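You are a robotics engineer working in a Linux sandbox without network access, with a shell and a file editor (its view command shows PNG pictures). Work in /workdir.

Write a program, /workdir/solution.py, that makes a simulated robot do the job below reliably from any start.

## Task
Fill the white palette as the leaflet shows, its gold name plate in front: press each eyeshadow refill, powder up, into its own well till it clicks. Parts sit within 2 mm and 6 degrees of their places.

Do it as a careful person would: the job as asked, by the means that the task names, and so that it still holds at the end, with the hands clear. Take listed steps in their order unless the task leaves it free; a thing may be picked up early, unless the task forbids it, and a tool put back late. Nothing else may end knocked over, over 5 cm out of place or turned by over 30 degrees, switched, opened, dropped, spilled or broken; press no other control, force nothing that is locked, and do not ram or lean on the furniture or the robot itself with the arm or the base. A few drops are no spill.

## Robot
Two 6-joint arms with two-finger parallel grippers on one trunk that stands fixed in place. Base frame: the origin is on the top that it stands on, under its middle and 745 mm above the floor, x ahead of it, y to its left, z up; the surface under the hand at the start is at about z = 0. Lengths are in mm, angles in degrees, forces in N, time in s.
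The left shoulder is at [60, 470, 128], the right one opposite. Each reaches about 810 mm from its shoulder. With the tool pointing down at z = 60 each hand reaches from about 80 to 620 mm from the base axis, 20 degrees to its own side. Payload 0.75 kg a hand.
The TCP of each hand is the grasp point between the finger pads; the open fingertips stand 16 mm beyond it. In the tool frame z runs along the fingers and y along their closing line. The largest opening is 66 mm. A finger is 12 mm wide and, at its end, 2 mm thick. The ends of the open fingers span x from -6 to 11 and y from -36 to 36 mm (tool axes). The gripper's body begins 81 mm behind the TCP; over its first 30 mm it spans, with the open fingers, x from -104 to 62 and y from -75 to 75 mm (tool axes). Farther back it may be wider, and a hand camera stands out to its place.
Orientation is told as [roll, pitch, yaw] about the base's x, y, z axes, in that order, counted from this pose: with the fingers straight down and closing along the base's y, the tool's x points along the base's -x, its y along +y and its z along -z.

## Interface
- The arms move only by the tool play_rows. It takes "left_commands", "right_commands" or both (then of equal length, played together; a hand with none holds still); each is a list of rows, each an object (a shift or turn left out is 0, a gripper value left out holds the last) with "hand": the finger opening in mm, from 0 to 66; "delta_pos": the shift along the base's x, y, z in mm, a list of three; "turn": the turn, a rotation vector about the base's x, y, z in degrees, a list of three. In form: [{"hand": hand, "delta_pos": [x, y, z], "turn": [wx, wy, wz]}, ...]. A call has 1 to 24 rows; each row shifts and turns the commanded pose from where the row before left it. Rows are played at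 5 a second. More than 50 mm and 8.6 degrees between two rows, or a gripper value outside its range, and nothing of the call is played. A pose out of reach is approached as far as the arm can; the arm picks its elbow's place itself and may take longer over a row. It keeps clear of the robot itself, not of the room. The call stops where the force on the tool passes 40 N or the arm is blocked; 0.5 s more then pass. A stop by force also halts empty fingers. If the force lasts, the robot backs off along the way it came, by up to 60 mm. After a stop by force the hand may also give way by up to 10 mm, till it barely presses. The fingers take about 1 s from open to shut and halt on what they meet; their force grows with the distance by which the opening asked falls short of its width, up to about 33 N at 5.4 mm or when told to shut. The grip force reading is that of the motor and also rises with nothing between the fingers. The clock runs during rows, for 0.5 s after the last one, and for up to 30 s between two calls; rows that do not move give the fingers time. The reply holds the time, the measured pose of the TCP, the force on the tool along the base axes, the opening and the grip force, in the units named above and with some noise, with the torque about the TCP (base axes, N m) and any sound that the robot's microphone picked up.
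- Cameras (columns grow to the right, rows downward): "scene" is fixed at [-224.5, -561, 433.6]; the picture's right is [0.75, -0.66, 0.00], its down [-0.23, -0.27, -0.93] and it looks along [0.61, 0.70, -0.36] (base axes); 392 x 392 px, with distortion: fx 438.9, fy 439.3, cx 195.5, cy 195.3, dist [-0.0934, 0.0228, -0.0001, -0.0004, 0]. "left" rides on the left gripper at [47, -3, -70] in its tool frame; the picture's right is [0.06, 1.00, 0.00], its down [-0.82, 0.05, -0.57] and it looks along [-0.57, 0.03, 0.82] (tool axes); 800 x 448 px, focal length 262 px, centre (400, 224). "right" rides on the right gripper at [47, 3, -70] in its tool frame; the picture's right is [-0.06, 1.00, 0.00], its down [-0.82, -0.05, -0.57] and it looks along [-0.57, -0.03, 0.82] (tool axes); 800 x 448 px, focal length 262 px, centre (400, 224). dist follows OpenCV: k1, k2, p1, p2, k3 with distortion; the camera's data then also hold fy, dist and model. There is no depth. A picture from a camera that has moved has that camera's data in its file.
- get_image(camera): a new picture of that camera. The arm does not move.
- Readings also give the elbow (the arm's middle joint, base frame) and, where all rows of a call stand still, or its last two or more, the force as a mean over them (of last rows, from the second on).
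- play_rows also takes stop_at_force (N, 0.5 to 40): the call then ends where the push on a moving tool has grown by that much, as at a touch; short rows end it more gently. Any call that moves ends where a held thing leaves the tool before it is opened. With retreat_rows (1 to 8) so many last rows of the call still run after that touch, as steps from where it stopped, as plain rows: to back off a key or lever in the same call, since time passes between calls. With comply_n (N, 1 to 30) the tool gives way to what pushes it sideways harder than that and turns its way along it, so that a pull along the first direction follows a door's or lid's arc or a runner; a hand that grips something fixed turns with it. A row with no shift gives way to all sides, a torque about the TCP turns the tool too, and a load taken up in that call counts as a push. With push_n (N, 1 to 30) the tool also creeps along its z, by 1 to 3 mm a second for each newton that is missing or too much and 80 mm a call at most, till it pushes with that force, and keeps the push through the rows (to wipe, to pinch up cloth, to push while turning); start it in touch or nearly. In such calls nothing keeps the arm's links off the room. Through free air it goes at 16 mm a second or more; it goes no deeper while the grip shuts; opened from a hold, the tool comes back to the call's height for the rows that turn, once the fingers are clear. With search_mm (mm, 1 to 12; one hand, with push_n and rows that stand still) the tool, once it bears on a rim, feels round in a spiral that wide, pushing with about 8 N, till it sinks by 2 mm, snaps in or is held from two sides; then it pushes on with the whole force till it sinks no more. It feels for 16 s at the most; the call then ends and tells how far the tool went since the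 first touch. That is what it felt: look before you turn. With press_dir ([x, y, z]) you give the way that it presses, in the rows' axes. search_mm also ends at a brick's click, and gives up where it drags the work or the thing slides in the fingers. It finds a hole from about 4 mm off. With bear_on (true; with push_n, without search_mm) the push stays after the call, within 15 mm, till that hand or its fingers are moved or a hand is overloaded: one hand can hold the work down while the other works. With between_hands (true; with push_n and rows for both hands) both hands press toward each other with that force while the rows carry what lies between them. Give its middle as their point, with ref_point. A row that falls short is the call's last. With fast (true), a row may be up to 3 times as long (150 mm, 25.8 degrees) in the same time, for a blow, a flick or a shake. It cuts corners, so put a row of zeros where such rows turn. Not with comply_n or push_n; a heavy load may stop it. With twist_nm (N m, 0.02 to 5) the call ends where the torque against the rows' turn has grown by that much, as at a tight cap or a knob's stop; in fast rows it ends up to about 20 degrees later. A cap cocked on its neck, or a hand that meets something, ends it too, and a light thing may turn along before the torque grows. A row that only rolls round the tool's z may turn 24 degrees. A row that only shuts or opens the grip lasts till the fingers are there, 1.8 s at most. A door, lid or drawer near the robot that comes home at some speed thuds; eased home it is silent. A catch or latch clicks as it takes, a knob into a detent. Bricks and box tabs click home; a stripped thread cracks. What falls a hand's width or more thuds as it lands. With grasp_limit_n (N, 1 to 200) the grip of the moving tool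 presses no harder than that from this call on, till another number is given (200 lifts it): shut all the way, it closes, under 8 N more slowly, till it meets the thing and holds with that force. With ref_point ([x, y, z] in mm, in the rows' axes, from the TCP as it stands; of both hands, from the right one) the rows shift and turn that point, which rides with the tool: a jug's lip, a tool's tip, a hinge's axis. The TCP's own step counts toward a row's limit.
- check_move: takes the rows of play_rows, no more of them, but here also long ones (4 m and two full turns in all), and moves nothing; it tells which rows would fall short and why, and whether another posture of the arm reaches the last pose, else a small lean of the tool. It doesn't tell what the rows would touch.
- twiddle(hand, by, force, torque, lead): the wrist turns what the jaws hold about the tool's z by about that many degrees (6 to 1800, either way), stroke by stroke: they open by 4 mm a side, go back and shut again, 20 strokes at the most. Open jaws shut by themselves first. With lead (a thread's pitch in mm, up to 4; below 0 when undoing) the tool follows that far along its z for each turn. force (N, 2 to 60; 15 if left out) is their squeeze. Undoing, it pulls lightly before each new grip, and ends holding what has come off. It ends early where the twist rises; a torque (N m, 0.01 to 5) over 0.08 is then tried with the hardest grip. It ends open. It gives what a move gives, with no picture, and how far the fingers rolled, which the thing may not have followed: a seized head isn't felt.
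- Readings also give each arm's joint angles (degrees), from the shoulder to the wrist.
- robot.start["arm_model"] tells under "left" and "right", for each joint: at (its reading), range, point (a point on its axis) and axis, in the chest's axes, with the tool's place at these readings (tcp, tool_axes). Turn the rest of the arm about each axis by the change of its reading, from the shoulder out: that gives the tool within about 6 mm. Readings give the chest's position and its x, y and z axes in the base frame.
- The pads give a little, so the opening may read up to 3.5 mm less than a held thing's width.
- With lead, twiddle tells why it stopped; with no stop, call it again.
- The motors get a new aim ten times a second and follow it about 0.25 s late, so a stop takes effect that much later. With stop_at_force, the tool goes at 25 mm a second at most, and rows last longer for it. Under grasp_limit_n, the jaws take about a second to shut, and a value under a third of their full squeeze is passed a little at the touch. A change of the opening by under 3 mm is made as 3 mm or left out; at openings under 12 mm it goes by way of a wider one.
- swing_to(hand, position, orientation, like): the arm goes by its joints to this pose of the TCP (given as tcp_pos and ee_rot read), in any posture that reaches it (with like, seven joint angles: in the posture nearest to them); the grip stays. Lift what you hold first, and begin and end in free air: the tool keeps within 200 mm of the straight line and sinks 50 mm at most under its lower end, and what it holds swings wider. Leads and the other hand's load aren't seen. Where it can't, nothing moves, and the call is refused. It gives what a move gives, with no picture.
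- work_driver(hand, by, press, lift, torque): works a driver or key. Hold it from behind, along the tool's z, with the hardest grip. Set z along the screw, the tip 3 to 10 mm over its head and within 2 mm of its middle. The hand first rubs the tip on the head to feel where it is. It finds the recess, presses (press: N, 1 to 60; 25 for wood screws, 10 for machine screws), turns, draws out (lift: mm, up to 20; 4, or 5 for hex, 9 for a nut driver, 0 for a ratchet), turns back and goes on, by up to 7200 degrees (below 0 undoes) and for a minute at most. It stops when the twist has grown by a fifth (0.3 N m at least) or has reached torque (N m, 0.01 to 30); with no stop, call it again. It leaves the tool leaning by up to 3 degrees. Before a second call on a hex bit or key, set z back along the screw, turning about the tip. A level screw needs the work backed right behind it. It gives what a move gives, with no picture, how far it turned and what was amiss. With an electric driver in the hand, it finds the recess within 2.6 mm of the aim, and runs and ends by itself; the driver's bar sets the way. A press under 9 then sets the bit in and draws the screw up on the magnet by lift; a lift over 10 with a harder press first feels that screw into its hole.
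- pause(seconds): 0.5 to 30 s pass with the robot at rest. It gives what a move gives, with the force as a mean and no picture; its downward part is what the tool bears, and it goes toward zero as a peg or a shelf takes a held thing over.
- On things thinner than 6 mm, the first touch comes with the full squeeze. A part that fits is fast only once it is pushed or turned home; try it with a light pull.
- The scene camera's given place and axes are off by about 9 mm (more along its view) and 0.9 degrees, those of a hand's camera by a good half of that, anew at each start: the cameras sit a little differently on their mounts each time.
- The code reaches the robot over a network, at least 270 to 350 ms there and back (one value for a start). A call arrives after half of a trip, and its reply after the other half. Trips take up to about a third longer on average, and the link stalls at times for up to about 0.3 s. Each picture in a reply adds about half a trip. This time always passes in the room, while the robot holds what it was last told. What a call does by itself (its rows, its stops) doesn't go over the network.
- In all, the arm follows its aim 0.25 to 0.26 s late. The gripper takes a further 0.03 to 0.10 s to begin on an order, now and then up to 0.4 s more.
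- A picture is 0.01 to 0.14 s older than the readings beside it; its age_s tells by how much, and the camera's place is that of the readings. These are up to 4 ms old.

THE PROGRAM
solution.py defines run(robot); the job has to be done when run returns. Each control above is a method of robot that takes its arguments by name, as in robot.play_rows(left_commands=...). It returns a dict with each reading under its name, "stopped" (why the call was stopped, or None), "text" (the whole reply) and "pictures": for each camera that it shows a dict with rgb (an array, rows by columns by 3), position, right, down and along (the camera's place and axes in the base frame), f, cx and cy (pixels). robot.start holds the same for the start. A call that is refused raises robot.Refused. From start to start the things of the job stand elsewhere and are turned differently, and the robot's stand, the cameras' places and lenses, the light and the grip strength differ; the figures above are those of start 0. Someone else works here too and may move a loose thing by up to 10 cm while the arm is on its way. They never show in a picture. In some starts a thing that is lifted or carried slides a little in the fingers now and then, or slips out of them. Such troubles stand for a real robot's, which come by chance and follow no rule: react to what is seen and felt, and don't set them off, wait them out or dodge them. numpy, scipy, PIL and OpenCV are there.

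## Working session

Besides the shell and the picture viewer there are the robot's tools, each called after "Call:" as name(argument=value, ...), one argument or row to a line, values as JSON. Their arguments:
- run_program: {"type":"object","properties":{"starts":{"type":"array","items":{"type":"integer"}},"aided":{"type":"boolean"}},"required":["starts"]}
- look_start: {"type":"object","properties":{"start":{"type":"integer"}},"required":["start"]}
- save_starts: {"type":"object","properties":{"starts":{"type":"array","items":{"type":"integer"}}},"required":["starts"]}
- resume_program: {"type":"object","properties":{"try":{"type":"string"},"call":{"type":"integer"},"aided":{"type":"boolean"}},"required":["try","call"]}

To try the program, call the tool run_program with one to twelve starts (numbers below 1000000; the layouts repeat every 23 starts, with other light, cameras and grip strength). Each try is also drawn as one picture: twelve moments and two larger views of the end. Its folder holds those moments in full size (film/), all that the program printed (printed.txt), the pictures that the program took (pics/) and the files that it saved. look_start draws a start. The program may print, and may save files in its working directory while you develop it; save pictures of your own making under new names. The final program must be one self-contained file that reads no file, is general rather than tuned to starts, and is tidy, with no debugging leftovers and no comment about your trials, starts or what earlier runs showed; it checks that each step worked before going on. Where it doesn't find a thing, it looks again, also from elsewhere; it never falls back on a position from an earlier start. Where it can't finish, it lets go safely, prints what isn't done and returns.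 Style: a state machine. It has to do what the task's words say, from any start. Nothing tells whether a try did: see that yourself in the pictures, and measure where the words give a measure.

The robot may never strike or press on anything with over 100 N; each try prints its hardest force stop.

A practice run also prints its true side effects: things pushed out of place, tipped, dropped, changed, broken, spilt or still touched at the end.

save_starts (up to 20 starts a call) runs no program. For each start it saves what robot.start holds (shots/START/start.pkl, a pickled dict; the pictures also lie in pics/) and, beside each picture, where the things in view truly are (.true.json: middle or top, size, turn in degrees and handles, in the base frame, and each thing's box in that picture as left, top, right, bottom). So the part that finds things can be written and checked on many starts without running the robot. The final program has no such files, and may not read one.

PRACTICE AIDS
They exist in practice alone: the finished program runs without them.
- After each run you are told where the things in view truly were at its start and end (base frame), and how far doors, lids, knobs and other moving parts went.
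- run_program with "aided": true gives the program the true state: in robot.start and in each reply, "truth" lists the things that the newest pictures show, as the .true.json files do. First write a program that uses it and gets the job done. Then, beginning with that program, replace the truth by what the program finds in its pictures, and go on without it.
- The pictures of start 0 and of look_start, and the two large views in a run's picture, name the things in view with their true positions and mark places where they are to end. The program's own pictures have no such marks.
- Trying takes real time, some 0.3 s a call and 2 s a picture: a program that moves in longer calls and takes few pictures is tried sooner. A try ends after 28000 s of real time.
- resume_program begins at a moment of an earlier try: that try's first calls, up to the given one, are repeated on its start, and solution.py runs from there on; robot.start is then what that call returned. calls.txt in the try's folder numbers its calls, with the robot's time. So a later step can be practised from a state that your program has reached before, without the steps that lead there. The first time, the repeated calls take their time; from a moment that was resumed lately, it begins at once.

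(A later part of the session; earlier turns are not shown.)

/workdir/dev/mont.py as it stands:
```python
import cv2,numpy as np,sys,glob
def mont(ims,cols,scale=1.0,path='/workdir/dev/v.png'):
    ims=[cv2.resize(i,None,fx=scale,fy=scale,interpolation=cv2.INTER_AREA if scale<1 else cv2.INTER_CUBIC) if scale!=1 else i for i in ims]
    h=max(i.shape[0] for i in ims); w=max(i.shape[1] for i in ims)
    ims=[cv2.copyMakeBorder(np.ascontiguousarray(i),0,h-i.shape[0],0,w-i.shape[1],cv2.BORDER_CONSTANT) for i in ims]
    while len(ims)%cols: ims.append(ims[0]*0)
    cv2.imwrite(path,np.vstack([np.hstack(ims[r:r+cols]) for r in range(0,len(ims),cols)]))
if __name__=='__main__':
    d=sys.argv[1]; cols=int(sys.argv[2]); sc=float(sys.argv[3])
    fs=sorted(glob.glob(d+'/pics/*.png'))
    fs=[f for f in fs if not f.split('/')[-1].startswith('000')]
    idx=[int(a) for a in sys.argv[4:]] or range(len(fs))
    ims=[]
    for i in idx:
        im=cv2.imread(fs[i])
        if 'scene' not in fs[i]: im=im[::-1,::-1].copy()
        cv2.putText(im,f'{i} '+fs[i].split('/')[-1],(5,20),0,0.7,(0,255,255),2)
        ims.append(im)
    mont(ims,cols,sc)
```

```bash
cd /workdir; cat src/d_job.py; cat dev/build.sh; cat dev/spy.py
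```

```text
# ---------------------------------------------------------------- planning a carry

LEANS = {0: 0.0, 12: 0.5, 24: 1.6, 33: 4.0}  # a leaning hand reaches farther, at that cost
RELAY_COST = 3.0  # of setting a refill down for the other hand
GRIP_DEPTH = 5.5  # of the fingertips below the powder
SEAT = pose(t=[0, 0, STANDS_OUT])
QUARTERS = [pose(yawed(angle)) for angle in (0, 90, 180, 270)]

# The refill goes in tilted, its lowest corner first, and slides into the well's corner, which sets it right.
# Each stage gives how far that corner is short of the well's corner and how high it is above the palette.
TILT = 9.0
OVER, NEAR, IN = [(15, 36)], [(13, 25), (9, 13)], [(4.5, -1), (-1, -3.2), (-2.5, -8.7)]


def grasp(refill, lean):
    return refill @ hand_at([0, 0, -GRIP_DEPTH], 0, lean)


def insertion(arm, well, held, stages):
    """The hand's poses at these stages. The leading corner is the one farthest from the shoulder."""
    away = np.r_[np.sign((well[:3, 3] - arm.shoulder) @ well[:3, :2]), 0]
    R = turn(TILT * np.cross([0, 0, 1], away))
    corner = R @ (15 * away - [0, 0, REFILL_HEIGHT])
    return [well @ pose(R, (WELL_HALF - short) * away + [0, 0, height] - corner) @ inv(held) for short, height in stages]


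def cheapest(options):
    return min(options, key=lambda option: option[0], default=(np.inf, None))


def way_into(arm, well, held):
    """The cost and the pose of the well, counted from the side from which the arm fills it best."""
    return cheapest((arm.strain(*insertion(arm, well @ Q, held, OVER + IN[-1:])), well @ Q) for Q in QUARTERS)


def way_onto(arm, spots, held):
    """The cost and the pose of the first of the spots on which the arm can set its refill down."""
    for spot in spots:
        cost, place = cheapest((arm.strain(raised(spot @ Q, 40) @ inv(held)), spot @ Q) for Q in QUARTERS)
        if cost < np.inf:
            return cost, place
    return np.inf, None


def finger_room(hand, opening, obstacles):
    """How far the open fingers stay from the obstacles, each a top's pose with its half sizes."""
    outline = [[x, side * (opening / 2 + y), z] for x in (-3, 3, 9) for side in (-1, 1) for y, z in ((0, 16), (2, 16), (6, 9))]
    points = apply(hand, outline)
    return min(gap(T, half, points[points[:, 2] < T[2, 3] - 1]).min(initial=20) for T, half in obstacles)


@dataclass
class Pick:
    arm: Arm
    refill: np.ndarray  # counted from the side that the hand faces
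    lean: float
    opening: float
    relay: bool


# ---------------------------------------------------------------- the job

FACING = -90.0  # the palette's yaw with its name plate toward the robot
WALL = np.array([0, -15.0, -5.0])  # where the fingertips take the palette: between two wells, near its middle
POSTS = [(230, 170, 170), (290, 20, 170), (370, 190, 160), (200, 60, 190), (300, 130, 150), (220, 290, 170), (380, 300, 160)]
MOST_TRIES = 10
MOST_TROUBLES = 40


class Job:
    """The state machine. Each state is a method that returns the next one; any Trouble leads to recover."""

    def __init__(self, robot):
        self.robot = robot
        self.sounds = []
        self.arms = [Arm(robot, side, self.sounds) for side in ('right', 'left')]
        self.arm = self.arms[0]  # the one at work
        self.leaflet = None  # the printed shade for each well
        self.misprint = {}  # for each well, how its refill's shade differs from the printed one
        self.palette = None
        self.loose = {}  # for each well, the last sighting of its refill
        self.filled = set()  # the wells that hold their refills
        self.clicked = set()
        self.given_up = {}
        self.k = None  # the number of the well at hand
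        self.last_place = None  # of its refill
        self.pick = None
        self.held = None  # the pose, in the tool frame, of what the hand holds
        self.tries = Counter()

    def run(self):
        state = self.begin
        while state:
            try:
                state = state()
            except Trouble as trouble:
                print(f'{state.__name__}: {trouble}')
                state = self.recover if self.may_try('troubles', MOST_TROUBLES) else None
        self.finish()

    def may_try(self, what, most):
        self.tries[what] += 1
        return self.tries[what] <= most

    def use(self, arm):
        """Clears the way for that arm."""
        for other in self.arms:
            if other is not arm:
                self.arm = other
                other.park()
        self.arm = arm

    # ---- what is known and seen

    def well(self, k):
        return self.palette @ pose(t=WELLS[k])

    def shades(self):
        return self.leaflet + (np.median(list(self.misprint.values()), 0) if len(self.misprint) > 2 else 0)

    def well_for(self, tint):
        """The well to which a refill of that shade belongs, or None."""
        unlike = unlikeness(tint, self.shades())
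        return int(unlike.argmin()) if unlike.min() < 1.4 else None

    def obstacles(self):
        refills = [s.pose for k, s in self.loose.items() if k != self.k] + [self.well(k) @ SEAT for k in self.filled]
        return [(self.palette, PALETTE_HALF)] + [(T, 15.0) for T in refills]

    def free_spots(self):
        """Clear places among the things on the board, those nearest to both arms first."""
        things = self.obstacles() + [(self.last_place, 15.0)]
        corners = np.vstack([apply(T, CORNERS * np.r_[half * np.ones(2), 0]) for T, half in things])
        low, high = corners.min(0) + 10, corners.max(0) - 10
        points = grid(np.arange(low[0], high[0], 8), np.arange(low[1], high[1], 8), [BOARD_TOP + REFILL_HEIGHT]).reshape(-1, 3)
        room = np.min([gap(T, half, points) for T, half in things[:-1]], 0)
        reach = np.max([norm(points - arm.shoulder, axis=1) for arm in self.arms], 0)
        best = np.argsort(reach + 8 * np.maximum(0, 38 - room))
        return [pose(self.palette[:3, :3], points[n]) for n in best[room[best] > 24][:60:6]]

    def look(self):
        view = self.arm.look()
        if self.held is not None:
            view.fingers = view.hidden.copy()
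            view.hide_refill(view.hidden, self.arm.tool @ self.held)
        return view

    def see_palette(self, view):
        T = find_palette(view, self.filled, self.palette)
        if T is not None:
            self.palette = self.arm.level(view, T)
        return T is not None

    def take_stock(self, view):
        """Notes all that the view shows: the leaflet, the palette and the refills."""
        if self.leaflet is None:
            self.leaflet = read_leaflet(view)
        palette_seen = self.see_palette(view)
        if self.palette is None or self.leaflet is None:
            return
        overview = Overview(view, self.palette)
        for sighting in sorted(overview.on_board(), key=lambda s: s.clearness):
            k = self.well_for(sighting.shade)
            if k is not None and k not in self.filled:
                self.loose[k] = sighting
                self.misprint[k] = sighting.shade - self.leaflet[k]
        if self.k is None or self.k in self.loose or self.k in self.filled or self.held is not None:
            return
        if palette_seen and self.lies_in_well(view, self.k) and self.tries['press', self.k] < 2:
            self.filled.add(self.k)
            return
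        for sighting in sorted(overview.astray(self.shades()[self.k]), key=lambda s: s.clearness):
            if self.well_for(sighting.shade) == self.k:
                self.loose[self.k] = sighting

    def lies_in_well(self, view, k):
        """Whether the view shows the right refill in that well, powder up."""
        seat = self.well(k) @ SEAT
        T, clearness = measure_refill(view, [seat], 4, FLAT, whole=False)
        tint = shade(np.median(powder_colours(view, T), 0), Overview(view, self.palette).ground(seat[:3, 3]))
        return clearness > Overview.CLEAR and norm((T - seat)[:2, 3]) < 3 and unlikeness(tint, self.shades()).argmin() == k

    def check_hold(self, view):
        """Follows the refill where it has slid in the fingers. Returns whether it is still held well."""
        if not 25 < self.arm.opening < 34:
            raise Trouble('the refill is no longer in the fingers')
        view.hidden, known = view.fingers, self.arm.tool @ self.held
        guesses = [view.cam @ known @ pose(turn([0, angle, 0]), [0, 0, z]) for angle in (0, -10, 10) for z in (0, -3)]
        T, clearness = measure_refill(view, guesses, 4, SLIDING)
        T = inv(view.cam) @ T
        if norm(view.project(T, 13 * CORNERS) - view.project(known, 13 * CORNERS), axis=1).mean() > 2.5:
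            self.held = inv(self.arm.tool) @ T
        slide = difference(self.held, inv(grasp(np.eye(4), self.pick.lean)))
        return clearness > Overview.CLEAR and norm(slide[:3]) < 8 and norm(slide[3:]) < 15

    def plan(self, arms):
        """The best way for one of the arms to take the refill at hand, or None."""
        sighting, obstacles, spots = self.loose[self.k], self.obstacles(), self.free_spots()
        options = []
        for arm, lean in itertools.product(arms, LEANS):
            held = inv(grasp(np.eye(4), lean))
            direct = way_into(arm, self.well(self.k), held)[0] if sighting.flat else np.inf
            relay = way_onto(arm, spots[:1], held)[0] + RELAY_COST
            for refill in (sighting.pose @ Q for Q in QUARTERS):
                hand = grasp(refill, lean)
                cost = LEANS[lean] + min(direct, relay) + arm.strain(hand, raised(hand, 75))
                for opening, tight in ((44, 0), (38, 0.6)):
                    crowding = max(0, 7 - finger_room(hand, opening, obstacles)) / 2
                    options.append((cost + tight + crowding, Pick(arm, refill, lean, opening, relay < direct)))
        cost, pick = cheapest(options)
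        return pick if cost < np.inf else None

    # ---- states: getting ready

    def begin(self):
        for self.arm in self.arms:
            self.take_stock(self.arm.view_of(self.robot.start))
        return self.survey

    def posts(self):
        """The places from which to look about: above where a refill was lost, then on both sides of the palette."""
        if self.last_place is not None:
            for turned, height in ((0, 100), (70, 120), (-70, 120)):
                point = np.r_[self.last_place[:2, 3], height]
                hands = [hand_at(point, self.arm.bearing(self.last_place) + turned, lean) for lean in LEANS]
                yield from [(self.arm, hand) for hand in hands if self.arm.strain(hand) < np.inf][:1]
        middle = np.mean([arm.now[1, 3] for arm in self.arms])
        if self.palette is None:
            yield self.arms[int(middle > 0)], hand_at([240, middle, 170])
        for (x, aside, z), arm in itertools.product(POSTS, self.arms):
            yield arm, hand_at([x, (middle if self.palette is None else self.palette[1, 3]) + arm.sign * aside, z])

    def survey(self):
        """Looks from one place after another until all that is missing has been seen."""
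        wanted = set(range(len(WELLS))) - self.filled if self.k is None else {self.k}
        for arm, hand in self.posts():
            if arm.strain(hand) < np.inf:
                self.use(arm)
                arm.travel(hand, opening=66)
                self.take_stock(self.look())
                if wanted <= self.filled | set(self.loose):
                    return self.choose
        if self.leaflet is None or self.palette is None:
            print('The palette or its leaflet was not found.')
            return None
        if self.k is not None and not self.may_try(('survey', self.k), 1):
            self.given_up[self.k] = 'its refill was not found'
        return self.choose

    def choose(self):
        """Takes the first well of the leaflet's order that is not done."""
        if any('snap' in sound for sound in self.sounds):
            self.filled.add(self.k)
            self.clicked.add(self.k)
        self.sounds.clear()
        if abs(wrap(yaw_of(self.palette) - FACING)) > 11 and not self.filled and self.may_try('turn', 4):
            return self.turn_palette
        k = next((k for k in range(len(WELLS)) if k not in self.clicked and k not in self.given_up), None)
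        if k != self.k:
            self.k, self.last_place = k, None
        if k is None:
            return self.inspect
        if not self.may_try(k, MOST_TRIES):
            self.given_up[k] = 'its refill did not click in after many tries'
            return self.choose
        return self.press if k in self.filled else self.locate if k in self.loose else self.survey

    def turn_palette(self):
        """Lifts the empty palette by a wall between two wells and sets it down with its name plate in front."""
        def ends(arm, side):
            hand = hand_at(WALL, side)
            return arm.strain(self.palette @ hand, raised(self.place_for_palette() @ hand, 30)), (arm, hand)

        cost, (arm, hand) = cheapest(ends(arm, side) for arm in self.arms for side in (0, 180))
        if cost == np.inf:
            raise Trouble('the palette is out of reach')
        self.use(arm)
        for height in (90, 30):
            arm.travel(raised(self.palette @ hand, height), opening=32)
            before = self.palette
            if not self.see_palette(self.look()) or norm(difference(self.palette, before)) > height / 2:
                return self.survey
        arm.move(raised(self.palette @ hand, 12), step=6)
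        arm.move(self.palette @ hand, step=5)
        arm.grip(0)
        if not 11 < arm.opening < 19:
            raise Trouble("the fingers missed the palette's wall")
        self.held = inv(arm.now) @ self.palette
        start, end = arm.now, self.place_for_palette() @ inv(self.held)
        arm.move(raised(start, 22), raised(end, 22), step=10)
        self.palette = arm.now @ self.held
        self.let_go(PALETTE_TOP)
        arm.rise(110)
        return self.choose if self.see_palette(self.look()) else self.survey

    def place_for_palette(self):
        """The palette facing the robot where it is, or just beside that where refills are in the way."""
        refills = np.array([s.pose[:3, 3] for s in self.loose.values()]).reshape(-1, 3)
        shifts = grid(*[np.arange(-24, 25, 8)] * 2, [0]).reshape(-1, 3)
        places = [pose(yawed(FACING), self.palette[:3, 3] + shift) for shift in shifts]
        return cheapest((norm(shift) / 3 - gap(T, PALETTE_HALF, refills).min(initial=50), T) for shift, T in zip(shifts, places))[1]

    # ---- states: one refill

    def locate(self):
        """Looks at the refill from above, with the hand that is to take it."""
        self.last_place = self.loose[self.k].pose
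        self.pick = self.plan(self.arms)
        del self.loose[self.k]
        if self.pick is None:
            raise Trouble('the refill or its well is out of reach')
        self.use(self.pick.arm)
        self.arm.travel(raised(grasp(self.pick.refill, self.pick.lean), 75), opening=self.pick.opening)
        self.take_stock(self.look())
        if self.k not in self.loose or norm((self.loose[self.k].pose - self.last_place)[:2, 3]) > 35:
            return self.choose
        self.last_place = self.loose[self.k].pose
        self.pick = self.plan([self.arm])
        return self.take_refill if self.pick else self.choose

    def take_refill(self):
        arm, pick, flat = self.arm, self.pick, self.loose.pop(self.k).flat

        def measure(refill, radius):
            refill, clearness = measure_refill(self.look(), turned_a_little(refill), radius, FLAT if flat else ANYHOW, flat)
            if clearness < Overview.CLEAR:
                raise Trouble('the refill is not where it was')
            return refill

        arm.travel(raised(grasp(pick.refill, pick.lean), 28), opening=pick.opening)
        refill = measure(pick.refill, 10)
        hand = grasp(refill, pick.lean)
        arm.move(raised(hand, 13), step=6)
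        arm.move(hand, step=5)
        if arm.now[2, 3] > hand[2, 3] + 1.8:
            arm.move(hand, step=5)
        arm.grip(0)
        if not 25 < arm.opening < 34:
            raise Trouble('the fingers missed the refill')
        self.held = inv(arm.now) @ measure(refill, 7)
        arm.rise()
        return self.set_down if pick.relay else self.carry

    def set_down(self):
        """Lays the refill on a clear spot of the board, for the other hand or a better grip."""
        arm = self.arm
        for last in (False, True):
            spot = way_onto(arm, self.free_spots(), self.held)[1]
            if spot is None:
                raise Trouble('there is no clear spot within reach')
            arm.travel(raised(spot, 14 if last else 40) @ inv(self.held))
            if not last:
                view = self.look()
                self.take_stock(view)
                self.check_hold(view)
        self.last_place = spot
        self.let_go(spot[2, 3])
        arm.rise()
        self.loose[self.k] = Sighting(spot, self.shades()[self.k], 0.0, True)
        return self.choose

    def carry(self):
        """Brings the refill, tilted, to just above its well."""
        arm = self.arm
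        cost, well = way_into(arm, self.well(self.k), self.held)
        if cost == np.inf or not self.may_try(('carry', self.k, self.tries[self.k]), 4):
            return self.set_down
        for stages, off in ((OVER, 25), (NEAR, 8)):
            goals = insertion(arm, well, self.held, stages)
            arm.travel(*goals) if stages is OVER else arm.move(*goals, step=5)
            view = self.look()
            if not self.see_palette(view):
                return self.seek_palette
            if not self.check_hold(view):
                return self.set_down
            well = squared_up(self.well(self.k), yaw_of(well))
            if norm(difference(insertion(arm, well, self.held, stages)[-1], arm.now)[:2]) > off:
                arm.rise()
                return self.carry
        return self.insert

    def seek_palette(self):
        """Looks for the palette from higher up, the refill in hand."""
        self.arm.rise()
        self.arm.move(hand_at([self.palette[0, 3] - 40, self.palette[1, 3] + 60 * self.arm.sign, 140]))
        return self.carry if self.see_palette(self.look()) else self.set_down

    def insert(self):
        arm = self.arm

        def in_well():
            return inv(squared_up(self.well(self.k), yaw_of(arm.now @ self.held))) @ arm.now @ self.held

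        def depth():
            """Of the two corners beside the leading one: they stay on the rim unless the refill is in."""
            return -np.sort(apply(in_well(), 15 * CORNERS - [0, 0, REFILL_HEIGHT])[:, 2])[1:3].mean()

        well = squared_up(self.well(self.k), yaw_of(arm.now @ self.held))
        goals = insertion(arm, well, self.held, IN)
        arm.move(*goals, step=2.5)
        if depth() < 1.5:
            arm.move(raised(goals[-1], -2), step=2.5, down=True)
        view = self.look()
        if self.see_palette(view) and self.check_hold(view) and depth() > 0.8 and norm(in_well()[:2, 3]) < 7 or self.sounds:
            self.last_place = self.well(self.k)
            self.held = None
            arm.grip(39)
            self.filled.add(self.k)
            arm.rise(50)
            return self.press
        arm.rise()
        return self.carry

    def press(self):
        """Presses on the refill's rim with both fingertips until it clicks."""
        def ease(arm, Q, lean):
            hand = Q @ hand_at([0, 0, 0], 0, lean)
            change = 1 if arm is not self.arm else abs(wrap(heading_of(self.well(self.k) @ hand) - heading_of(arm.now))) / 150
            return arm.strain(raised(self.well(self.k) @ hand, 35)) + LEANS[lean] + 2 * change, (arm, hand)

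        cost, (arm, hand) = cheapest(itertools.starmap(ease, itertools.product(self.arms, QUARTERS, LEANS)))
        if cost == np.inf:
            raise Trouble('the well is out of reach')
        self.use(arm)
        arm.travel(raised(self.well(self.k) @ hand, 24), opening=25)
        view = self.look()
        self.filled.remove(self.k)
        self.last_place = self.well(self.k)
        if not self.see_palette(view) or not self.lies_in_well(view, self.k) or not self.may_try(('press', self.k), 2):
            return self.choose
        self.filled.add(self.k)
        if norm((self.well(self.k) - self.last_place)[:2, 3]) > 15:
            return self.choose
        hand = self.well(self.k) @ hand
        arm.move(raised(hand, 11), step=4)
        arm.move(raised(hand, -3 * self.tries['press', self.k]), step=2.5, down=True)
        arm.rise()
        return self.choose

    # ---- states: troubles and the end

    def let_go(self, height):
        """Lowers what the hand holds until its top is at that height, and opens the fingers a little."""
        above = (self.arm.now @ self.held)[2, 3] - height
        self.held = None
        self.arm.move(raised(self.arm.now, -above - 1), step=4)
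        self.arm.grip(self.arm.opening + 12)

    def recover(self):
        """Keeps a refill that is still in the fingers; else frees the hand, so that it can look again."""
        arm = self.arm
        if self.held is not None and 25 < arm.opening < 34 and self.may_try(('keep', self.k), 3):
            arm.rise()
            return self.set_down
        self.free_hand()
        return self.survey if self.k is None else self.choose

    def free_hand(self):
        arm = self.arm
        if self.held is not None:
            self.last_place = arm.now @ self.held
            if arm.opening > 5:
                self.let_go(PALETTE_TOP if arm.opening < 20 else BOARD_TOP + REFILL_HEIGHT)
            self.held = None
        elif arm.shut:
            arm.grip(min(66, arm.opening + 12))
        arm.rise()

    def inspect(self):
        """Looks at the palette from above; a well that does not show its refill is taken up again."""
        unseen = set(self.clicked)
        for arm, hand in self.posts_over_palette():
            self.use(arm)
            arm.travel(hand, opening=66)
            view = self.look()
            if self.see_palette(view):
                unseen = {k for k in unseen if not self.lies_in_well(view, k)}
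            if not unseen:
                break
        for k in unseen:
            self.given_up[k] = 'its refill clicked, but does not show in place'
        return None

    def posts_over_palette(self):
        x, y, _ = self.palette[:3, 3]
        posts = [(arm, hand_at([x + ahead, y + arm.sign * 20, 130])) for ahead in (-20, 30) for arm in self.arms]
        return sorted((post for post in posts if post[0].strain(post[1]) < np.inf), key=lambda post: post[0] is not self.arm)

    def finish(self):
        for step in (self.free_hand, *(arm.park for arm in self.arms)):
            try:
                step()
            except Trouble as trouble:
                print(f'finish: {trouble}')
        for k in range(len(WELLS)):
            if k in self.given_up or k not in self.clicked:
                print(f"Not done: well {k + 1}, {self.given_up.get(k, 'it was not reached')}.")
        if len(self.clicked) == len(WELLS) and not self.given_up:
            print('All refills have clicked into their wells.')


def run(robot):
    Job(robot).run()
#!/bin/sh
# usage: build.sh [extra dev files]
cd /workdir && cat src/a_base.py src/b_see.py src/c_arm.py src/d_job.py "$@" > solution.py && python3 -c "import ast;ast.parse(open('solution.py').read())" && wc -l solution.py


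# ================= practice only: logging =================
import pickle, time, traceback
np.set_printoptions(precision=1, suppress=True, linewidth=200)
NAMES = 'gold pink cream purple red orange black brown teal'.split()
LOG = open('trace.txt', 'w')
REPLIES = []
TRUTH = {}
def note(*a):
    print(*a, file=LOG, flush=True)
class Spy:
    def __init__(s, r):
        s.r = r; s.start = r.start; s.Refused = r.Refused; s.n = 0; s.t = 0; s.hook = None
        s.keep(r.start); pickle.dump(r.start, open('start.pkl', 'wb'))
    def keep(s, rep):
        for t in rep.get('truth', []): TRUTH[t['name']] = t
    def __getattr__(s, n):
        def f(**k):
            if s.hook: k = s.hook(n, k) or k
            try: rep = getattr(s.r, n)(**k)
            except s.Refused as e:
                note('   REFUSED', e); raise
            s.n += 1; s.t = rep.get('t', s.t)
            REPLIES.append((n, k, {**rep, 'pictures': {c: {a: b for a, b in p.items() if a != 'rgb'} for c, p in rep.get('pictures', {}).items()}}))
            heard = [l for l in rep['text'].splitlines() if l.startswith('heard')]
            if heard or rep.get('stopped'): note('   call', s.n, n, heard, rep.get('stopped'))
            if n == 'get_image': s.keep(rep)
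            return rep
        return f
def _wrap(name, after):
    old = getattr(Job, name)
    def f(self, *a, **k):
        r = old(self, *a, **k); after(self, r, *a); return r
    f.__name__ = name; setattr(Job, name, f)
def _state(name):
    old = getattr(Job, name)
    def f(self):
        note(f'[{self.robot.n} {self.robot.t:.0f}s] {name}', NAMES[self.k] if self.k is not None else '', self.arm.side)
        try: return old(self)
        except Trouble as e:
            note('   TROUBLE', e); raise
    f.__name__ = name; setattr(Job, name, f)
for _n in 'begin survey turn_palette locate take_refill set_down carry seek_palette insert press recover inspect finish'.split():
    if hasattr(Job, _n): _state(_n)
def _tr(self):
    t = TRUTH.get(NAMES[self.k] + ' eyeshadow refill') if self.k is not None else None
    return t and (t['centre'], t['yaw'], t['tilt'])
def _pal(self, r, v):
    t = TRUTH.get('white refill palette')
    note('     pal', self.robot.n, r and (self.palette[:2, 3], round(yaw_of(self.palette), 1), turn_of(self.arm.twist)[:2], round(self.arm.shift[2], 1)), 'true', t and (t['centre'], t['yaw']))
_wrap('see_palette', _pal)
_wrap('take_stock', lambda self, r, v: note('     stock', {NAMES[k]: tuple(s.pose[:3 - s.flat, 3].round().astype(int).tolist()) for k, s in self.loose.items()}, 'true', _tr(self)))
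_wrap('plan', lambda self, p, a: note('     plan', p and (p.arm.side, round(yaw_of(p.refill)), p.lean, p.opening, 'relay' * int(p.relay))))
_wrap('lies_in_well', lambda self, r, v, k: note('     lies', NAMES[k], r, _tr(self)))
def _hold(self, r, v):
    X = inv(squared_up(self.well(self.k), yaw_of(self.arm.now @ self.held))) @ self.arm.now @ self.held
    note('     hold', r, difference(self.held, inv(grasp(np.eye(4), self.pick.lean))), 'at', X[:3, 3], turn_of(X[:3, :3]), 'z', np.sort(apply(X, 15 * CORNERS - [0, 0, 13])[:, 2])[:3], self.arm.opening)
_wrap('check_hold', _hold)
def run(robot):
    spy = Spy(robot); t0 = time.process_time()
    try:
        job = Job(spy)
        if 'inject' in globals(): inject(job, spy)
        job.run()
        print('calls', spy.n, 't', round(spy.t), 'cpu', round(time.process_time() - t0))
    except Exception:
        note(traceback.format_exc()); raise
    finally:
        pickle.dump(REPLIES, open('replies.pkl', 'wb'))
```

```bash
cd /workdir; ls runs; ls runs/020*; cat dev/t16.py; cat dev/replay.py; cat dev/u2.py
```

```text
003_start4
004_start0
005_start7
006_start7
007_start7
008_start8
009_start16
009_start2
010_start16
011_start16
012_start8
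013_start16
013_start2
014_start13
014_start16
014_start2
014_start3
015_start10
016_start10
017_start16
017_start2
018_start16
018_start2
019_start27
019_start35
019_start44
019_start56
019_start64
019_start74
020_start2
020_start8
runs/020_start2:
calls.txt
film
film.png
looks.pkl
moves.pkl
pics
printed.txt
replies.pkl
solution.py
start.pkl
trace.txt

runs/020_start8:
calls.txt
film
film.png
looks.pkl
moves.pkl
pics
printed.txt
replies.pkl
solution.py
start.pkl
trace.txt
from u2 import *
for run in sys.argv[1:]:
  M=pickle.load(open(f'../runs/{run}/moves.pkl','rb'))
  for who in sorted({(m['who'],m['k'].get('step')) for m in M},key=str):
    e=np.array([m['err'] for m in M if (m['who'],m['k'].get('step'))==who]); print(run,who,len(e),'z',np.percentile(e[:,2],[0,10,50,90,100]),'xy',np.percentile(norm(e[:,:2],axis=1),[50,90,100]))
  for m in [m for m in M if m['who']=='travel'][:42]:
    d=np.diff(m['path'][:,1]); print(m['n'],m['side'][0],'%5.1f'%m['err'][2],'dq',(m['q']-m['path'][-1])[:3],'q1',m['path'][-1,1].round(),'last',d[-4:].round(1))
"""replay.py RUN: replays the run's own solution.py on its recorded replies and saves the state at each look -> RUN/looks.pkl"""
import sys,pickle,os,cv2,glob,copy,tempfile
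d=os.path.abspath(sys.argv[1]); os.chdir(tempfile.mkdtemp())
src=open(d+'/solution.py').read().split('# ================= practice only')[0]
exec(compile(src,'sol','exec'))
reps=pickle.load(open(d+'/replies.pkl','rb'))
FILES=sorted(glob.glob(d+'/pics/*.png'),key=lambda f:int(os.path.basename(f).split('_')[0]))[3:]
class R:
    start=pickle.load(open(d+'/start.pkl','rb')); n=0; truth={}
    class Refused(Exception): pass
    def play_rows(s,**k):
        rows=list(k.values())[0]
        if any(norm(r.get('delta_pos',0))>50 or norm(r.get('turn',0))>8.6 for r in rows):
            print([(round(norm(r['delta_pos'])),round(norm(r['turn']),1)) for r in rows]); raise s.Refused('x')
        n,kk,rep=reps[s.n]; s.n+=1; assert n=='play_rows'; return rep
    def get_image(s,camera):
        n,kk,rep=reps[s.n]; s.n+=1; assert n=='get_image'
        s.file=FILES.pop(0)
        rep=copy.deepcopy(rep); rep['pictures'][camera]['rgb']=cv2.imread(s.file)[...,::-1]; s.truth.update({t['name']:t for t in rep.get('truth',[])}); return rep
r=R(); J=Job(r); looks=[]; old=Job.look
def look(self):
    v=old(self)
    looks.append(dict(n=r.n,state=sys._getframe(1).f_code.co_name,file=r.file,f=v.f,centre=v.centre,cam=v.cam,tool=self.arm.tool,opening=self.arm.opening,palette=self.palette,filled=set(self.filled),held=self.held,k=self.k,truth=dict(r.truth),now=self.arm.now,shades=None if self.leaflet is None else self.shades(),lean=self.pick and self.pick.lean))
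    return v
Job.look=look
moves=[]; om=Arm.move
def move(self,*goals,**k):
    try: path=self.path(goals,k.get('step',22.))
    except Trouble: path=None
    om(self,*goals,**k); moves.append(dict(n=r.n,side=self.side,path=path,q=self.q,k=k,err=-difference(goals[-1],self.now),who=sys._getframe(1).f_code.co_name,held=J.held is not None))
Arm.move=move
try: J.run()
finally: pickle.dump(moves,open(d+'/moves.pkl','wb')); pickle.dump(looks,open(d+'/looks.pkl','wb'))
import pickle,time,json,sys
for f in ('a_base','b_see'): exec(compile(open(f'/workdir/src/{f}.py').read(),f,'exec'))
sys.path.insert(0,'/workdir/dev')
from mont import mont
np.set_printoptions(precision=2,suppress=True,linewidth=200)
names='gold pink cream purple red orange black brown teal'.split()
def mkview(rec):
    tag,rgb,read,cam,tool,op=rec[:6]
    v=View({'rgb':rgb,'f':261.8,'cx':400,'cy':224,'right':read[:3,0],'down':read[:3,1],'along':read[:3,2],'position':read[:3,3]})
    v.cam=cam;v.tool=tool;v.opening=op;v.tag=tag;v.hide_fingers(tool,op);return v
def load(run): return {l['n']:l for l in pickle.load(open(f'/workdir/runs/{run}/looks.pkl','rb'))}
def lv(l,hide=True):
    v=View({'rgb':cv2.imread(l['file'])[...,::-1],'f':l['f'],'cx':l['centre'][0]+.5,'cy':l['centre'][1]+.5,'right':[1,0,0],'down':[0,1,0],'along':[0,0,1],'position':[0,0,0]})
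    v.cam=l['cam']; v.hide_fingers(l['tool'],l['opening']); v.fingers=v.hidden.copy()
    if hide and l['held'] is not None: v.hide_refill(v.hidden,l['tool']@l['held'])
    return v
def draw(v,T,pts,im=None,col=(0,255,0)):
    if im is None: im=v.image[...,::-1].astype(np.uint8).copy()
    for u in v.project(T,pts): cv2.circle(im,tuple(np.clip(u*4,-1e5,1e5).astype(int).tolist()),3,col,-1,cv2.LINE_AA,2)
    return im

def palette_detail(v,T,filled,empty):
    white=OUTLINE+well_rims(empty); facing=np.sum((inv(T)[:3,3]-OUTLINE.points)*OUTLINE.out,1)>0; white.points[:len(OUTLINE),2]-=facing*16
    powders=sum((rectangle(WELLS[k]+[0,0,6],(POWDER_HALF,)*2,4,3) for k in filled),PLATE_RIM)
    hidden=v.hidden.copy()
    for k in filled: v.hide_refill(hidden,T@pose(t=WELLS[k]+[0,0,7]),7)
    im=v.image[...,::-1].astype(np.uint8).copy()
    for e,img,least,first,h in ((white,v.image.min(2),1.5,False,hidden),(powders,v.soft,0.12,True,v.hidden)):
        seen,n,ok=find_edges(v,img,e,T,2,least,first); uv=v.project(T,e.points); vis=v.shows(uv,grow(h,4)); good=ok&(abs(((uv-seen)*n).sum(1))<1)
        draw(v,T,e.points[vis&good],im); draw(v,T,e.points[vis&~good],im,(0,0,255))
    return im
def label(im,t):
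    im=im[::-1,::-1].copy(); cv2.putText(im,str(t),(5,20),0,.7,(0,255,255),2); return im
def wells_of(l):
    f=set(l['filled']); e=set(range(9))-f
    if l['held'] is None: e-={l['k']}
    return f,e
```

```bash
cd /workdir; ls -d runs/02*/*; cut -c1-210 runs/020*2/trace.txt 2>/dev/null | head -150
```

```text
runs/020_start2/calls.txt
runs/020_start2/film
runs/020_start2/film.png
runs/020_start2/looks.pkl
runs/020_start2/moves.pkl
runs/020_start2/pics
runs/020_start2/printed.txt
runs/020_start2/replies.pkl
runs/020_start2/solution.py
runs/020_start2/start.pkl
runs/020_start2/trace.txt
runs/020_start8/calls.txt
runs/020_start8/film
runs/020_start8/film.png
runs/020_start8/looks.pkl
runs/020_start8/moves.pkl
runs/020_start8/pics
runs/020_start8/printed.txt
runs/020_start8/replies.pkl
runs/020_start8/solution.py
runs/020_start8/start.pkl
runs/020_start8/trace.txt
[0 0s] begin  right
     pal 0 False true ([297.0, -90.0, 17.0], -90.0)
     stock {} true None
     pal 0 False true ([297.0, -90.0, 17.0], -90.0)
     stock {} true None
[0 0s] survey  left
     pal 3 (array([289.7, -78.8]), np.float64(-88.3), array([-3.4, -0.1]), np.float64(0.4)) true ([297.0, -90.0, 17.0], -90.0)
     stock {'gold': (243, -237), 'purple': (245, -303), 'pink': (216, 75), 'black': (293, 113)} true None
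     pal 5 (array([288.1, -79.3]), np.float64(-88.5), array([-3.1,  0.9]), np.float64(-0.9)) true ([297.0, -90.0, 17.0], -90.0)
     stock {'gold': (240, -236), 'purple': (243, -306), 'pink': (216, 75), 'black': (293, 113), 'brown': (358, -233), 'cream': (363, -302)} true None
     pal 8 (array([282.4, -95.2]), np.float64(-93.6), array([ 2.2, -1.5]), np.float64(-2.7)) true ([297.0, -90.0, 17.0], -90.0)
     stock {'gold': (240, -236), 'purple': (243, -306), 'pink': (224, 67), 'black': (303, 94), 'brown': (358, -233), 'cream': (363, -302), 'teal': (245, 133), 'orange': (366, 125), 'red': (361, 55)} true None
[8 23s] locate gold left
     plan ('right', 92, 0, 44, '')
     pal 11 (array([288.6, -79.5]), np.float64(-88.9), array([-3.3,  1.2]), np.float64(0.2)) true ([297.0, -90.0, 17.0], -90.0)
     stock {'purple': (243, -306), 'pink': (217, 76), 'black': (303, 94), 'brown': (361, -233), 'cream': (363, -302), 'teal': (245, 133), 'orange': (366, 125), 'red': (361, 55), 'gold': (240, -235)} true ([245.
     plan ('right', 91, 0, 44, '')
[11 34s] take_refill gold right
[18 46s] carry gold right
     pal 20 (array([291.6, -81.7]), np.float64(-88.8), array([-3.6,  0.7]), np.float64(2.1)) true ([297.0, -90.0, 17.0], -90.0)
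     hold True [ 0.2  0.6 -1.2  0.1  0.2 -0.1] at [-10.3  17.1  43.5] [ 9.6 10.2 -0.1] z [25.8 30.8 31.1] 29.0
     pal 22 (array([292. , -82.3]), np.float64(-88.8), array([-3.7,  0.8]), np.float64(1.9)) true ([297.0, -90.0, 17.0], -90.0)
     hold True [ 0.2  0.6 -1.2  0.1  0.2 -0.1] at [-4.   5.7 31. ] [ 9.   9.1 -0. ] z [13.6 18.3 18.3] 29.0
[22 50s] insert gold right
     pal 24 (array([293.5, -80.9]), np.float64(-88.3), array([-3.7,  0.9]), np.float64(2.1)) true ([298.0, -89.0, 17.0], -89.0)
     hold True [ 0.2  0.6 -1.2  0.1  0.2 -0.1] at [ 1.8 -1.3 10.5] [ 9.   9.  -0.5] z [-6.8 -2.2 -2.2] 29.0
[26 59s] press gold right
     pal 28 (array([294.3, -81.1]), np.float64(-88.2), array([-3.2,  1.3]), np.float64(-1.2)) true ([299.0, -89.0, 17.0], -89.0)
     lies gold True ([353.0, -134.0, 26.0], -89.0, 0)
   call 30 play_rows ['heard: snap'] None
[31 67s] locate pink right
     plan ('right', 84, 12, 44, '')
     pal 33 False true ([299.0, -88.0, 17.0], -89.0)
     stock {'purple': (243, -306), 'black': (303, 94), 'brown': (361, -233), 'cream': (363, -302), 'teal': (245, 133), 'orange': (366, 125), 'red': (351, 77), 'pink': (220, 79)} true ([228.0, 68.0, 16.0], 82.0,
     plan ('right', 83, 12, 44, '')
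[33 70s] take_refill pink right
[40 82s] carry pink right
     pal 42 (array([295.6, -80.2]), np.float64(-88.6), array([-3.6,  1.5]), np.float64(-1.3)) true ([299.0, -88.0, 17.0], -89.0)
     hold True [-1.3  0.4 -2.4  0.4 -0.2  1. ] at [-10.3  13.4  61.1] [ 9.6  8.  -0. ] z [43.9 48.  48.9] 29.0
     pal 44 (array([295.7, -80.5]), np.float64(-88.6), array([-3.5,  1.4]), np.float64(-0.4)) true ([299.0, -88.0, 17.0], -89.0)
     hold True [-1.3  0.4 -2.4  0.4 -0.2  1. ] at [-8.5  6.9 23.5] [ 9.5  9.6 -0. ] z [ 5.9 10.8 10.9] 29.0
[44 88s] insert pink right
     pal 46 (array([297.1, -79.4]), np.float64(-88.1), array([-3.4,  1.5]), np.float64(-0.4)) true ([300.0, -87.0, 17.0], -89.0)
     hold True [-1.9 -0.2  0.7  0.4 -1.6  1.1] at [ 3.  -2.1  8. ] [ 9.3  7.4 -0.6] z [-9.1 -5.2 -4.3] 29.0
[48 95s] press pink right
     pal 50 (array([296.4, -79.1]), np.float64(-87.5), array([-3.3,  1.1]), np.float64(-1.1)) true ([300.0, -87.0, 17.0], -89.0)
     lies pink True ([354.0, -86.0, 26.0], 91.0, 0)
   call 52 play_rows ['heard: snap'] None
[53 103s] locate cream right
     plan ('right', 2, 0, 44, '')
     pal 55 (array([293.7, -82.9]), np.float64(-87.5), array([-2.5,  2.3]), np.float64(-1.6)) true ([300.0, -87.0, 17.0], -89.0)
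     stock {'purple': (243, -306), 'black': (303, 94), 'brown': (362, -239), 'teal': (245, 133), 'orange': (366, 125), 'red': (351, 77), 'cream': (363, -309)} true ([365.0, -315.0, 16.0], -90.0, 0)
     plan ('right', 1, 0, 44, '')
[55 107s] take_refill cream right
[62 119s] carry cream right
     pal 64 (array([296.5, -78.5]), np.float64(-87.3), array([-3.9,  0.3]), np.float64(1.7)) true ([300.0, -87.0, 17.0], -89.0)
     hold True [ 1.   0.  -2.2 -0.2 -0.1  0.4] at [-20.1  13.5  44.5] [ 8.8 11.5 -0.8] z [26.7 31.2 32.7] 29.0
     pal 66 (array([297.1, -78.4]), np.float64(-87.4), array([-3.9,  0.4]), np.float64(1.3)) true ([300.0, -87.0, 17.0], -89.0)
     hold True [ 1.   0.  -2.2 -0.2 -0.1  0.4] at [-4.6  7.2 29. ] [8.9 9.  0.1] z [11.7 16.3 16.4] 29.0
[66 126s] insert cream right
     pal 69 (array([300.1, -75.3]), np.float64(-86.8), array([-3.8,  0.4]), np.float64(1.4)) true ([303.0, -83.0, 17.0], -88.0)
     hold True [ 1.   0.  -2.2 -0.2 -0.1  0.4] at [ 1.5 -1.9 11. ] [ 9.1  8.6 -0.5] z [-6.3 -1.8 -1.6] 29.0
[71 136s] press cream right
     pal 73 (array([300. , -75.3]), np.float64(-87.0), array([-3.4,  0.9]), np.float64(-1.2)) true ([303.0, -83.0, 17.0], -88.0)
     lies cream True ([355.0, -36.0, 26.0], 1.0, 0)
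   call 75 play_rows ['heard: snap'] None
[76 144s] locate purple right
     plan ('right', 1, 0, 44, '')
     pal 78 (array([294.8, -73.4]), np.float64(-87.1), array([-2.8,  1.4]), np.float64(-0.1)) true ([303.0, -83.0, 17.0], -88.0)
     stock {'black': (303, 94), 'brown': (362, -239), 'teal': (245, 133), 'orange': (366, 125), 'red': (351, 77), 'purple': (242, -307)} true ([245.0, -315.0, 16.0], -90.0, 0)
     plan ('right', 1, 0, 44, '')
[78 149s] take_refill purple right
[85 159s] carry purple right
     pal 87 (array([297.2, -73.4]), np.float64(-87.2), array([-3.6,  0.4]), np.float64(1.9)) true ([303.0, -83.0, 17.0], -88.0)
     hold True [-0.8  0.2 -1.  -0.   0.3  0.2] at [-14.9  13.3  44.5] [ 9.6 11.1 -0.7] z [26.6 31.6 32.4] 29.0
     pal 89 (array([297.4, -73.6]), np.float64(-87.3), array([-3.6,  0.7]), np.float64(1.8)) true ([303.0, -83.0, 17.0], -88.0)
     hold True [-0.8  0.2 -1.  -0.   0.3  0.2] at [-4.   6.9 30.5] [9.  8.7 0.3] z [13.2 17.7 17.9] 29.0
[89 167s] insert purple right
     pal 91 False true ([304.0, -82.0, 17.0], -88.0)
[92 175s] carry purple right
     pal 94 (array([299. , -74.4]), np.float64(-86.7), array([-4.5,  0.4]), np.float64(0.9)) true ([304.0, -81.0, 17.0], -88.0)
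     hold True [-0.8  0.2 -1.  -0.   0.3  0.2] at [-7.7 12.  55.5] [ 8.3  9.3 -0.5] z [38.2 42.5 43.1] 29.0
     pal 96 False true ([304.0, -81.0, 17.0], -88.0)
[96 180s] seek_palette purple right
     pal 99 (array([297.4, -71.2]), np.float64(-86.4), array([-3.4,  0.5]), np.float64(-0.8)) true ([304.0, -81.0, 17.0], -88.0)
[99 188s] carry purple right
     pal 101 (array([298.6, -71.3]), np.float64(-86.7), array([-3.7,  0.5]), np.float64(1.8)) true ([304.0, -81.0, 17.0], -88.0)
     hold True [-0.8  0.2 -1.  -0.   0.3  0.2] at [-13.4  13.7  53.3] [11.2 10.4  0.1] z [35.1 40.5 40.9] 29.0
     pal 103 (array([298.7, -71.6]), np.float64(-86.8), array([-3.6,  0.7]), np.float64(1.2)) true ([304.0, -81.0, 17.0], -88.0)
     hold True [-0.8  0.2 -1.  -0.   0.3  0.2] at [-4.7  6.5 29.7] [ 9.1  8.5 -0.2] z [12.4 16.8 17.1] 29.0
[103 196s] insert purple right
     pal 105 (array([299.9, -70.5]), np.float64(-86.4), array([-3.6,  0.8]), np.float64(1.8)) true ([305.0, -79.0, 17.0], -87.0)
     hold True [-0.8  0.2 -1.  -0.   0.3  0.2] at [ 2.4 -2.  10.6] [ 9.4  9.2 -0.6] z [-6.9 -2.1 -2.1] 29.0
[107 205s] press purple right
     pal 109 (array([300.1, -70.2]), np.float64(-86.4), array([-3.2,  1.1]), np.float64(-1.3)) true ([306.0, -79.0, 17.0], -87.0)
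     lies purple True ([316.0, -125.0, 26.0], 2.0, 0)
   call 111 play_rows ['heard: snap'] None
[112 213s] locate red right
     plan ('right', 90, 12, 44, '')
     pal 114 False true ([306.0, -79.0, 17.0], -87.0)
     stock {'black': (303, 94), 'brown': (362, -239), 'teal': (245, 133), 'orange': (359, 149), 'red': (361, 76)} true ([365.0, 65.0, 16.0], -90.0, 0)
     plan ('right', 92, 24, 44, '')
[114 216s] take_refill red right
[122 230s] carry red right
     pal 124 (array([303.8, -71.2]), np.float64(-87.3), array([-3.2,  2. ]), np.float64(-3.3)) true ([306.0, -79.0, 17.0], -87.0)
     hold True [-1.9  0.7 -1.2  0.2  0.1  0.1] at [-9.1 14.5 64.5] [9.2 7.7 1.2] z [47.4 51.4 52.3] 29.0
     pal 126 (array([304.4, -71.3]), np.float64(-87.3), array([-3.1,  1.9]), np.float64(-2.3)) true ([306.0, -79.0, 17.0], -87.0)
     hold True [-1.9  0.7 -1.2  0.2  0.1  0.1] at [-9.5  7.8 22.9] [ 9.6 10.1 -0.3] z [ 5.2 10.2 10.5] 29.0
[126 235s] insert red right
     pal 129 (array([306.5, -68.9]), np.float64(-87.4), array([-3.1,  2.1]), np.float64(-2.2)) true ([307.0, -76.0, 17.0], -87.0)
     hold True [-1.9  0.7 -1.2  0.2  0.1  0.1] at [ 2.4 -1.5 11.2] [9.2 8.7 0.2] z [-6.1 -1.6 -1.3] 29.0
[131 245s] press red right
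     pal 133 (array([302.9, -66.9]), np.float64(-86.1), array([-3.4,  0.8]), np.float64(-1.0)) true ([308.0, -76.0, 17.0], -87.0)
     lies red True ([316.0, -76.0, 26.0], -87.0, 0)
   call 135 play_rows ['heard: snap'] None
[136 254s] locate orange right
     plan ('left', -88, 12, 44, '')
     pal 139 (array([294. , -74.8]), np.float64(-90.4), array([1.9, 0.2]), np.float64(-4.4)) true ([308.0, -76.0, 17.0], -87.0)
     stock {'black': (303, 94), 'brown': (362, -239), 'teal': (241, 137), 'orange': (363, 131)} true ([365.0, 135.0, 16.0], -90.0, 0)
     plan ('left', -3, 12, 44, '')
[139 263s] take_refill orange left
[146 277s] carry orange left
     pal 148 (array([301.1, -79.6]), np.float64(-90.7), array([ 2.6, -0.9]), np.float64(-4.7)) true ([308.0, -76.0, 17.0], -87.0)
     hold True [-2.   0.2  0.9 -0.1  0.1 -0.2] at [-18.4 -18.9  39.6] [-9.9 10.7  1.5] z [21.7 26.7 27.3] 29.0
     pal 150 (array([302. , -79.1]), np.float64(-90.8), array([ 2.5, -0.9]), np.float64(-4.6)) true ([308.0, -76.0, 17.0], -87.0)
     hold True [-2.   0.2  0.9 -0.1  0.1 -0.2] at [-4.3 -8.9 31.4] [-9.   8.8 -0.3] z [14.1 18.6 18.7] 29.0
[150 285s] insert orange left
     pal 152 (array([303.3, -81. ]), np.float64(-91.3), array([ 2.6, -1. ]), np.float64(-4.6)) true ([309.0, -78.0, 17.0], -88.0)
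     hold True [-2.   0.2  0.9 -0.1  0.1 -0.2] at [ 2.8  2.7 10.2] [-9.2  9.2  0.7] z [-7.2 -2.5 -2.4] 29.0
[154 293s] press orange left
     pal 156 False true ([309.0, -79.0, 17.0], -88.0)
[156 295s] survey orange left
     pal 159 False true ([309.0, -79.0, 17.0], -88.0)
     stock {'black': (303, 94), 'brown': (348, -251), 'teal': (241, 137), 'orange': (312, -34, 32)} true ([315.0, -32.0, 26.0], -177.0, 0)
[159 301s] locate orange left
     plan ('right', 88, 0, 44, 'relay')
     pal 162 (array([304. , -68.9]), np.float64(-86.0), array([-3.3,  0.2]), np.float64(0.6)) true ([309.0, -79.0, 17.0], -88.0)
     lies orange True ([315.0, -32.0, 26.0], -177.0, 0)
     stock {'black': (294, 113), 'brown': (348, -251), 'teal': (241, 137)} true ([315.0, -32.0, 26.0], -177.0, 0)
[162 313s] press orange right
     pal 164 (array([304.9, -69.1]), np.float64(-86.6), array([-3.5,  0.6]), np.float64(-0.9)) true ([309.0, -79.0, 17.0], -88.0)
     lies orange True ([315.0, -32.0, 26.0], -177.0, 0)
   call 166 play_rows ['heard: snap'] None
[167 322s] locate black right
     plan ('right', 95, 24, 44, '')
     pal 169 False true ([309.0, -78.0, 17.0], -88.0)
     stock {'brown': (348, -251), 'teal': (241, 146), 'black': (303, 110)} true ([305.0, 100.0, 16.0], -90.0, 0)
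     plan ('right', 91, 24, 44, '')
[169 325s] take_refill black right
[176 338s] carry black right
```

```bash
cd /workdir; ls; ls looks* 2>/dev/null | head; ls runs/016_start10; cat runs/016_start10/printed.txt | tail -30
```

```text
dev
pics
runs
shots
solution.py
src
start0
calls.txt
film
film.png
pics
printed.txt
solution.py
[298.65 135.51  25.  ] 79.12242784051767
yaw 79.12242784051767
[297.54 130.09  25.  ] 79.25906604066961
True
14.8 [ 4.9 -6.2 -0.1]
14.8 [  7.8 -11.2  -6.6]
[298.36 127.74  25.  ] -89.80509728455128
dict_keys(['stopped', 'text', 't', 'left_tcp_pos', 'left_ee_rot', 'left_wrist_force', 'left_mean force', 'left_torque', 'left_opening', 'left_gripper_force', 'left_joint angles', 'left_elbow', 'right_tcp_pos', 'right_ee_rot', 'right_wrist_force', 'right_mean force', 'right_torque', 'right_opening', 'right_gripper_force', 'right_joint angles', 'right_elbow', "left joints allow a turn about the tool's z of", 'chest position', 'chest axes', 'truth', 'pictures'])
t: 37.1
left_tcp_pos: [283.9, 125.1, 103.9]
left_ee_rot: [-0.9, 0.7, -89.6]
left_wrist_force: [-0.2, 0.2, -6.4]
left_mean force: [0.34, 0.29, -6.46]
left_torque: [-0.26, -0.12, 0.0]
left_opening: 31.8
left_gripper_force: 0.0
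left_joint angles: [56.8, 14.4, 0.0, 95.1, 0.3, 71.6, -32.9]
left_elbow: [132.0, 359.1, 404.1]
right_tcp_pos: [258.9, -353.2, 226.6]
right_ee_rot: [1.1, -0.5, -0.1]
right_wrist_force: [2.7, 2.4, 0.5]
right_mean force: [2.38, 1.57, 0.03]
right_torque: [0.02, -0.06, -0.06]
right_opening: 66.0
right_gripper_force: 0.0
right_joint angles: [29.8, -25.0, 0.0, 114.8, 0.7, 89.3, 29.9]
right_elbow: [-2.9, -505.8, 424.9]
left joints allow a turn about the tool's z of: [140.0, -200.0]
chest position: [-0.1, -0.1, 128.0]
chest axes: [[1.0, 0.0, 0.0], [0.0, 1.0, 0.0], [0.0, 0.0, 1.0]]
```

```bash
cd /workdir; ls pics | head -40; ls shots; ls shots/10 shots/10/pics; cat shots/10/pics/*scene*.true.json | head -60
```

```text
0
1
10
11
12
13
14
15
16
17
18
19
2
20
21
22
23
24
25
3
4
5
6
7
8
9
shots/10:
pics
start.pkl

shots/10/pics:
000_left.json
000_left.png
000_left.true.json
000_right.json
000_right.png
000_right.true.json
000_scene.json
000_scene.png
000_scene.true.json
{"time_s": 0.0, "things": [{"name": "white refill palette", "centre": [296.0, 125.0, 17.0], "size": [150.0, 166.0, 16.0], "yaw": 76.0, "tilt": 0, "foot_top_z": [9.0, 25.0], "box": [152, 215, 267, 285]}, {"name": "cream eyeshadow refill", "centre": [368.0, -95.0, 16.0], "size": [30.0, 30.0, 13.0], "yaw": -149.0, "tilt": 0, "foot_top_z": [9.0, 22.0], "box": [199, 184, 215, 195]}, {"name": "pink eyeshadow refill", "centre": [245.0, 265.0, 16.0], "size": [30.0, 30.0, 13.0], "yaw": -90.0, "tilt": 0, "foot_top_z": [9.0, 22.0], "box": [205, 290, 229, 311]}, {"name": "gold eyeshadow refill", "centre": [245.0, -45.0, 16.0], "size": [30.0, 30.0, 13.0], "yaw": -90.0, "tilt": 0, "foot_top_z": [9.0, 22.0], "box": [246, 202, 263, 215]}, {"name": "orange eyeshadow refill", "centre": [365.0, 335.0, 16.0], "size": [30.0, 30.0, 13.0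], "yaw": -90.0, "tilt": 0, "foot_top_z": [9.0, 22.0], "box": [115, 303, 142, 325]}, {"name": "red eyeshadow refill", "centre": [353.0, 264.0, 16.0], "size": [30.0, 30.0, 13.0], "yaw": 92.0, "tilt": 0, "foot_top_z": [9.0, 22.0], "box": [141, 277, 165, 297]}, {"name": "purple eyeshadow refill", "centre": [245.0, -115.0, 16.0], "size": [30.0, 30.0, 13.0], "yaw": -90.0, "tilt": 0, "foot_top_z": [9.0, 22.0], "box": [253, 188, 269, 200]}, {"name": "teal eyeshadow refill", "centre": [245.0, 335.0, 16.0], "size": [30.0, 30.0, 13.0], "yaw": -90.0, "tilt": 0, "foot_top_z": [9.0, 22.0], "box": [191, 319, 217, 343]}, {"name": "brown eyeshadow refill", "centre": [365.0, -45.0, 16.0], "size": [30.0, 30.0, 13.0], "yaw": -90.0, "tilt": 0, "foot_top_z": [9.0, 22.0], "box": [193, 194, 210, 206]}, {"name": "black eyeshadow refill", "centre": [305.0, 300.0, 16.0], "size": [30.0, 30.0, 13.0], "yaw": -90.0, "tilt": 0, "foot_top_z": [9.0, 22.0], "box": [161, 296, 186, 318]}, {"name": "grey work board", "centre": [325.0, 110.0, 5.0], "size": [760.0, 320.0, 9.0], "yaw": -90.0, "tilt": 0, "foot_top_z": [0.0, 9.0], "box": [-4, 159, 303, 395]}, {"name": "palette leaflet", "centre": [592.0, 110.0, 133.0], "size": [420.0, 193.0, 265.0], "yaw": -90.0, "tilt": 0, "foot_top_z": [0.0, 265.0], "box": [-4, 73, 156, 298]}]}
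```

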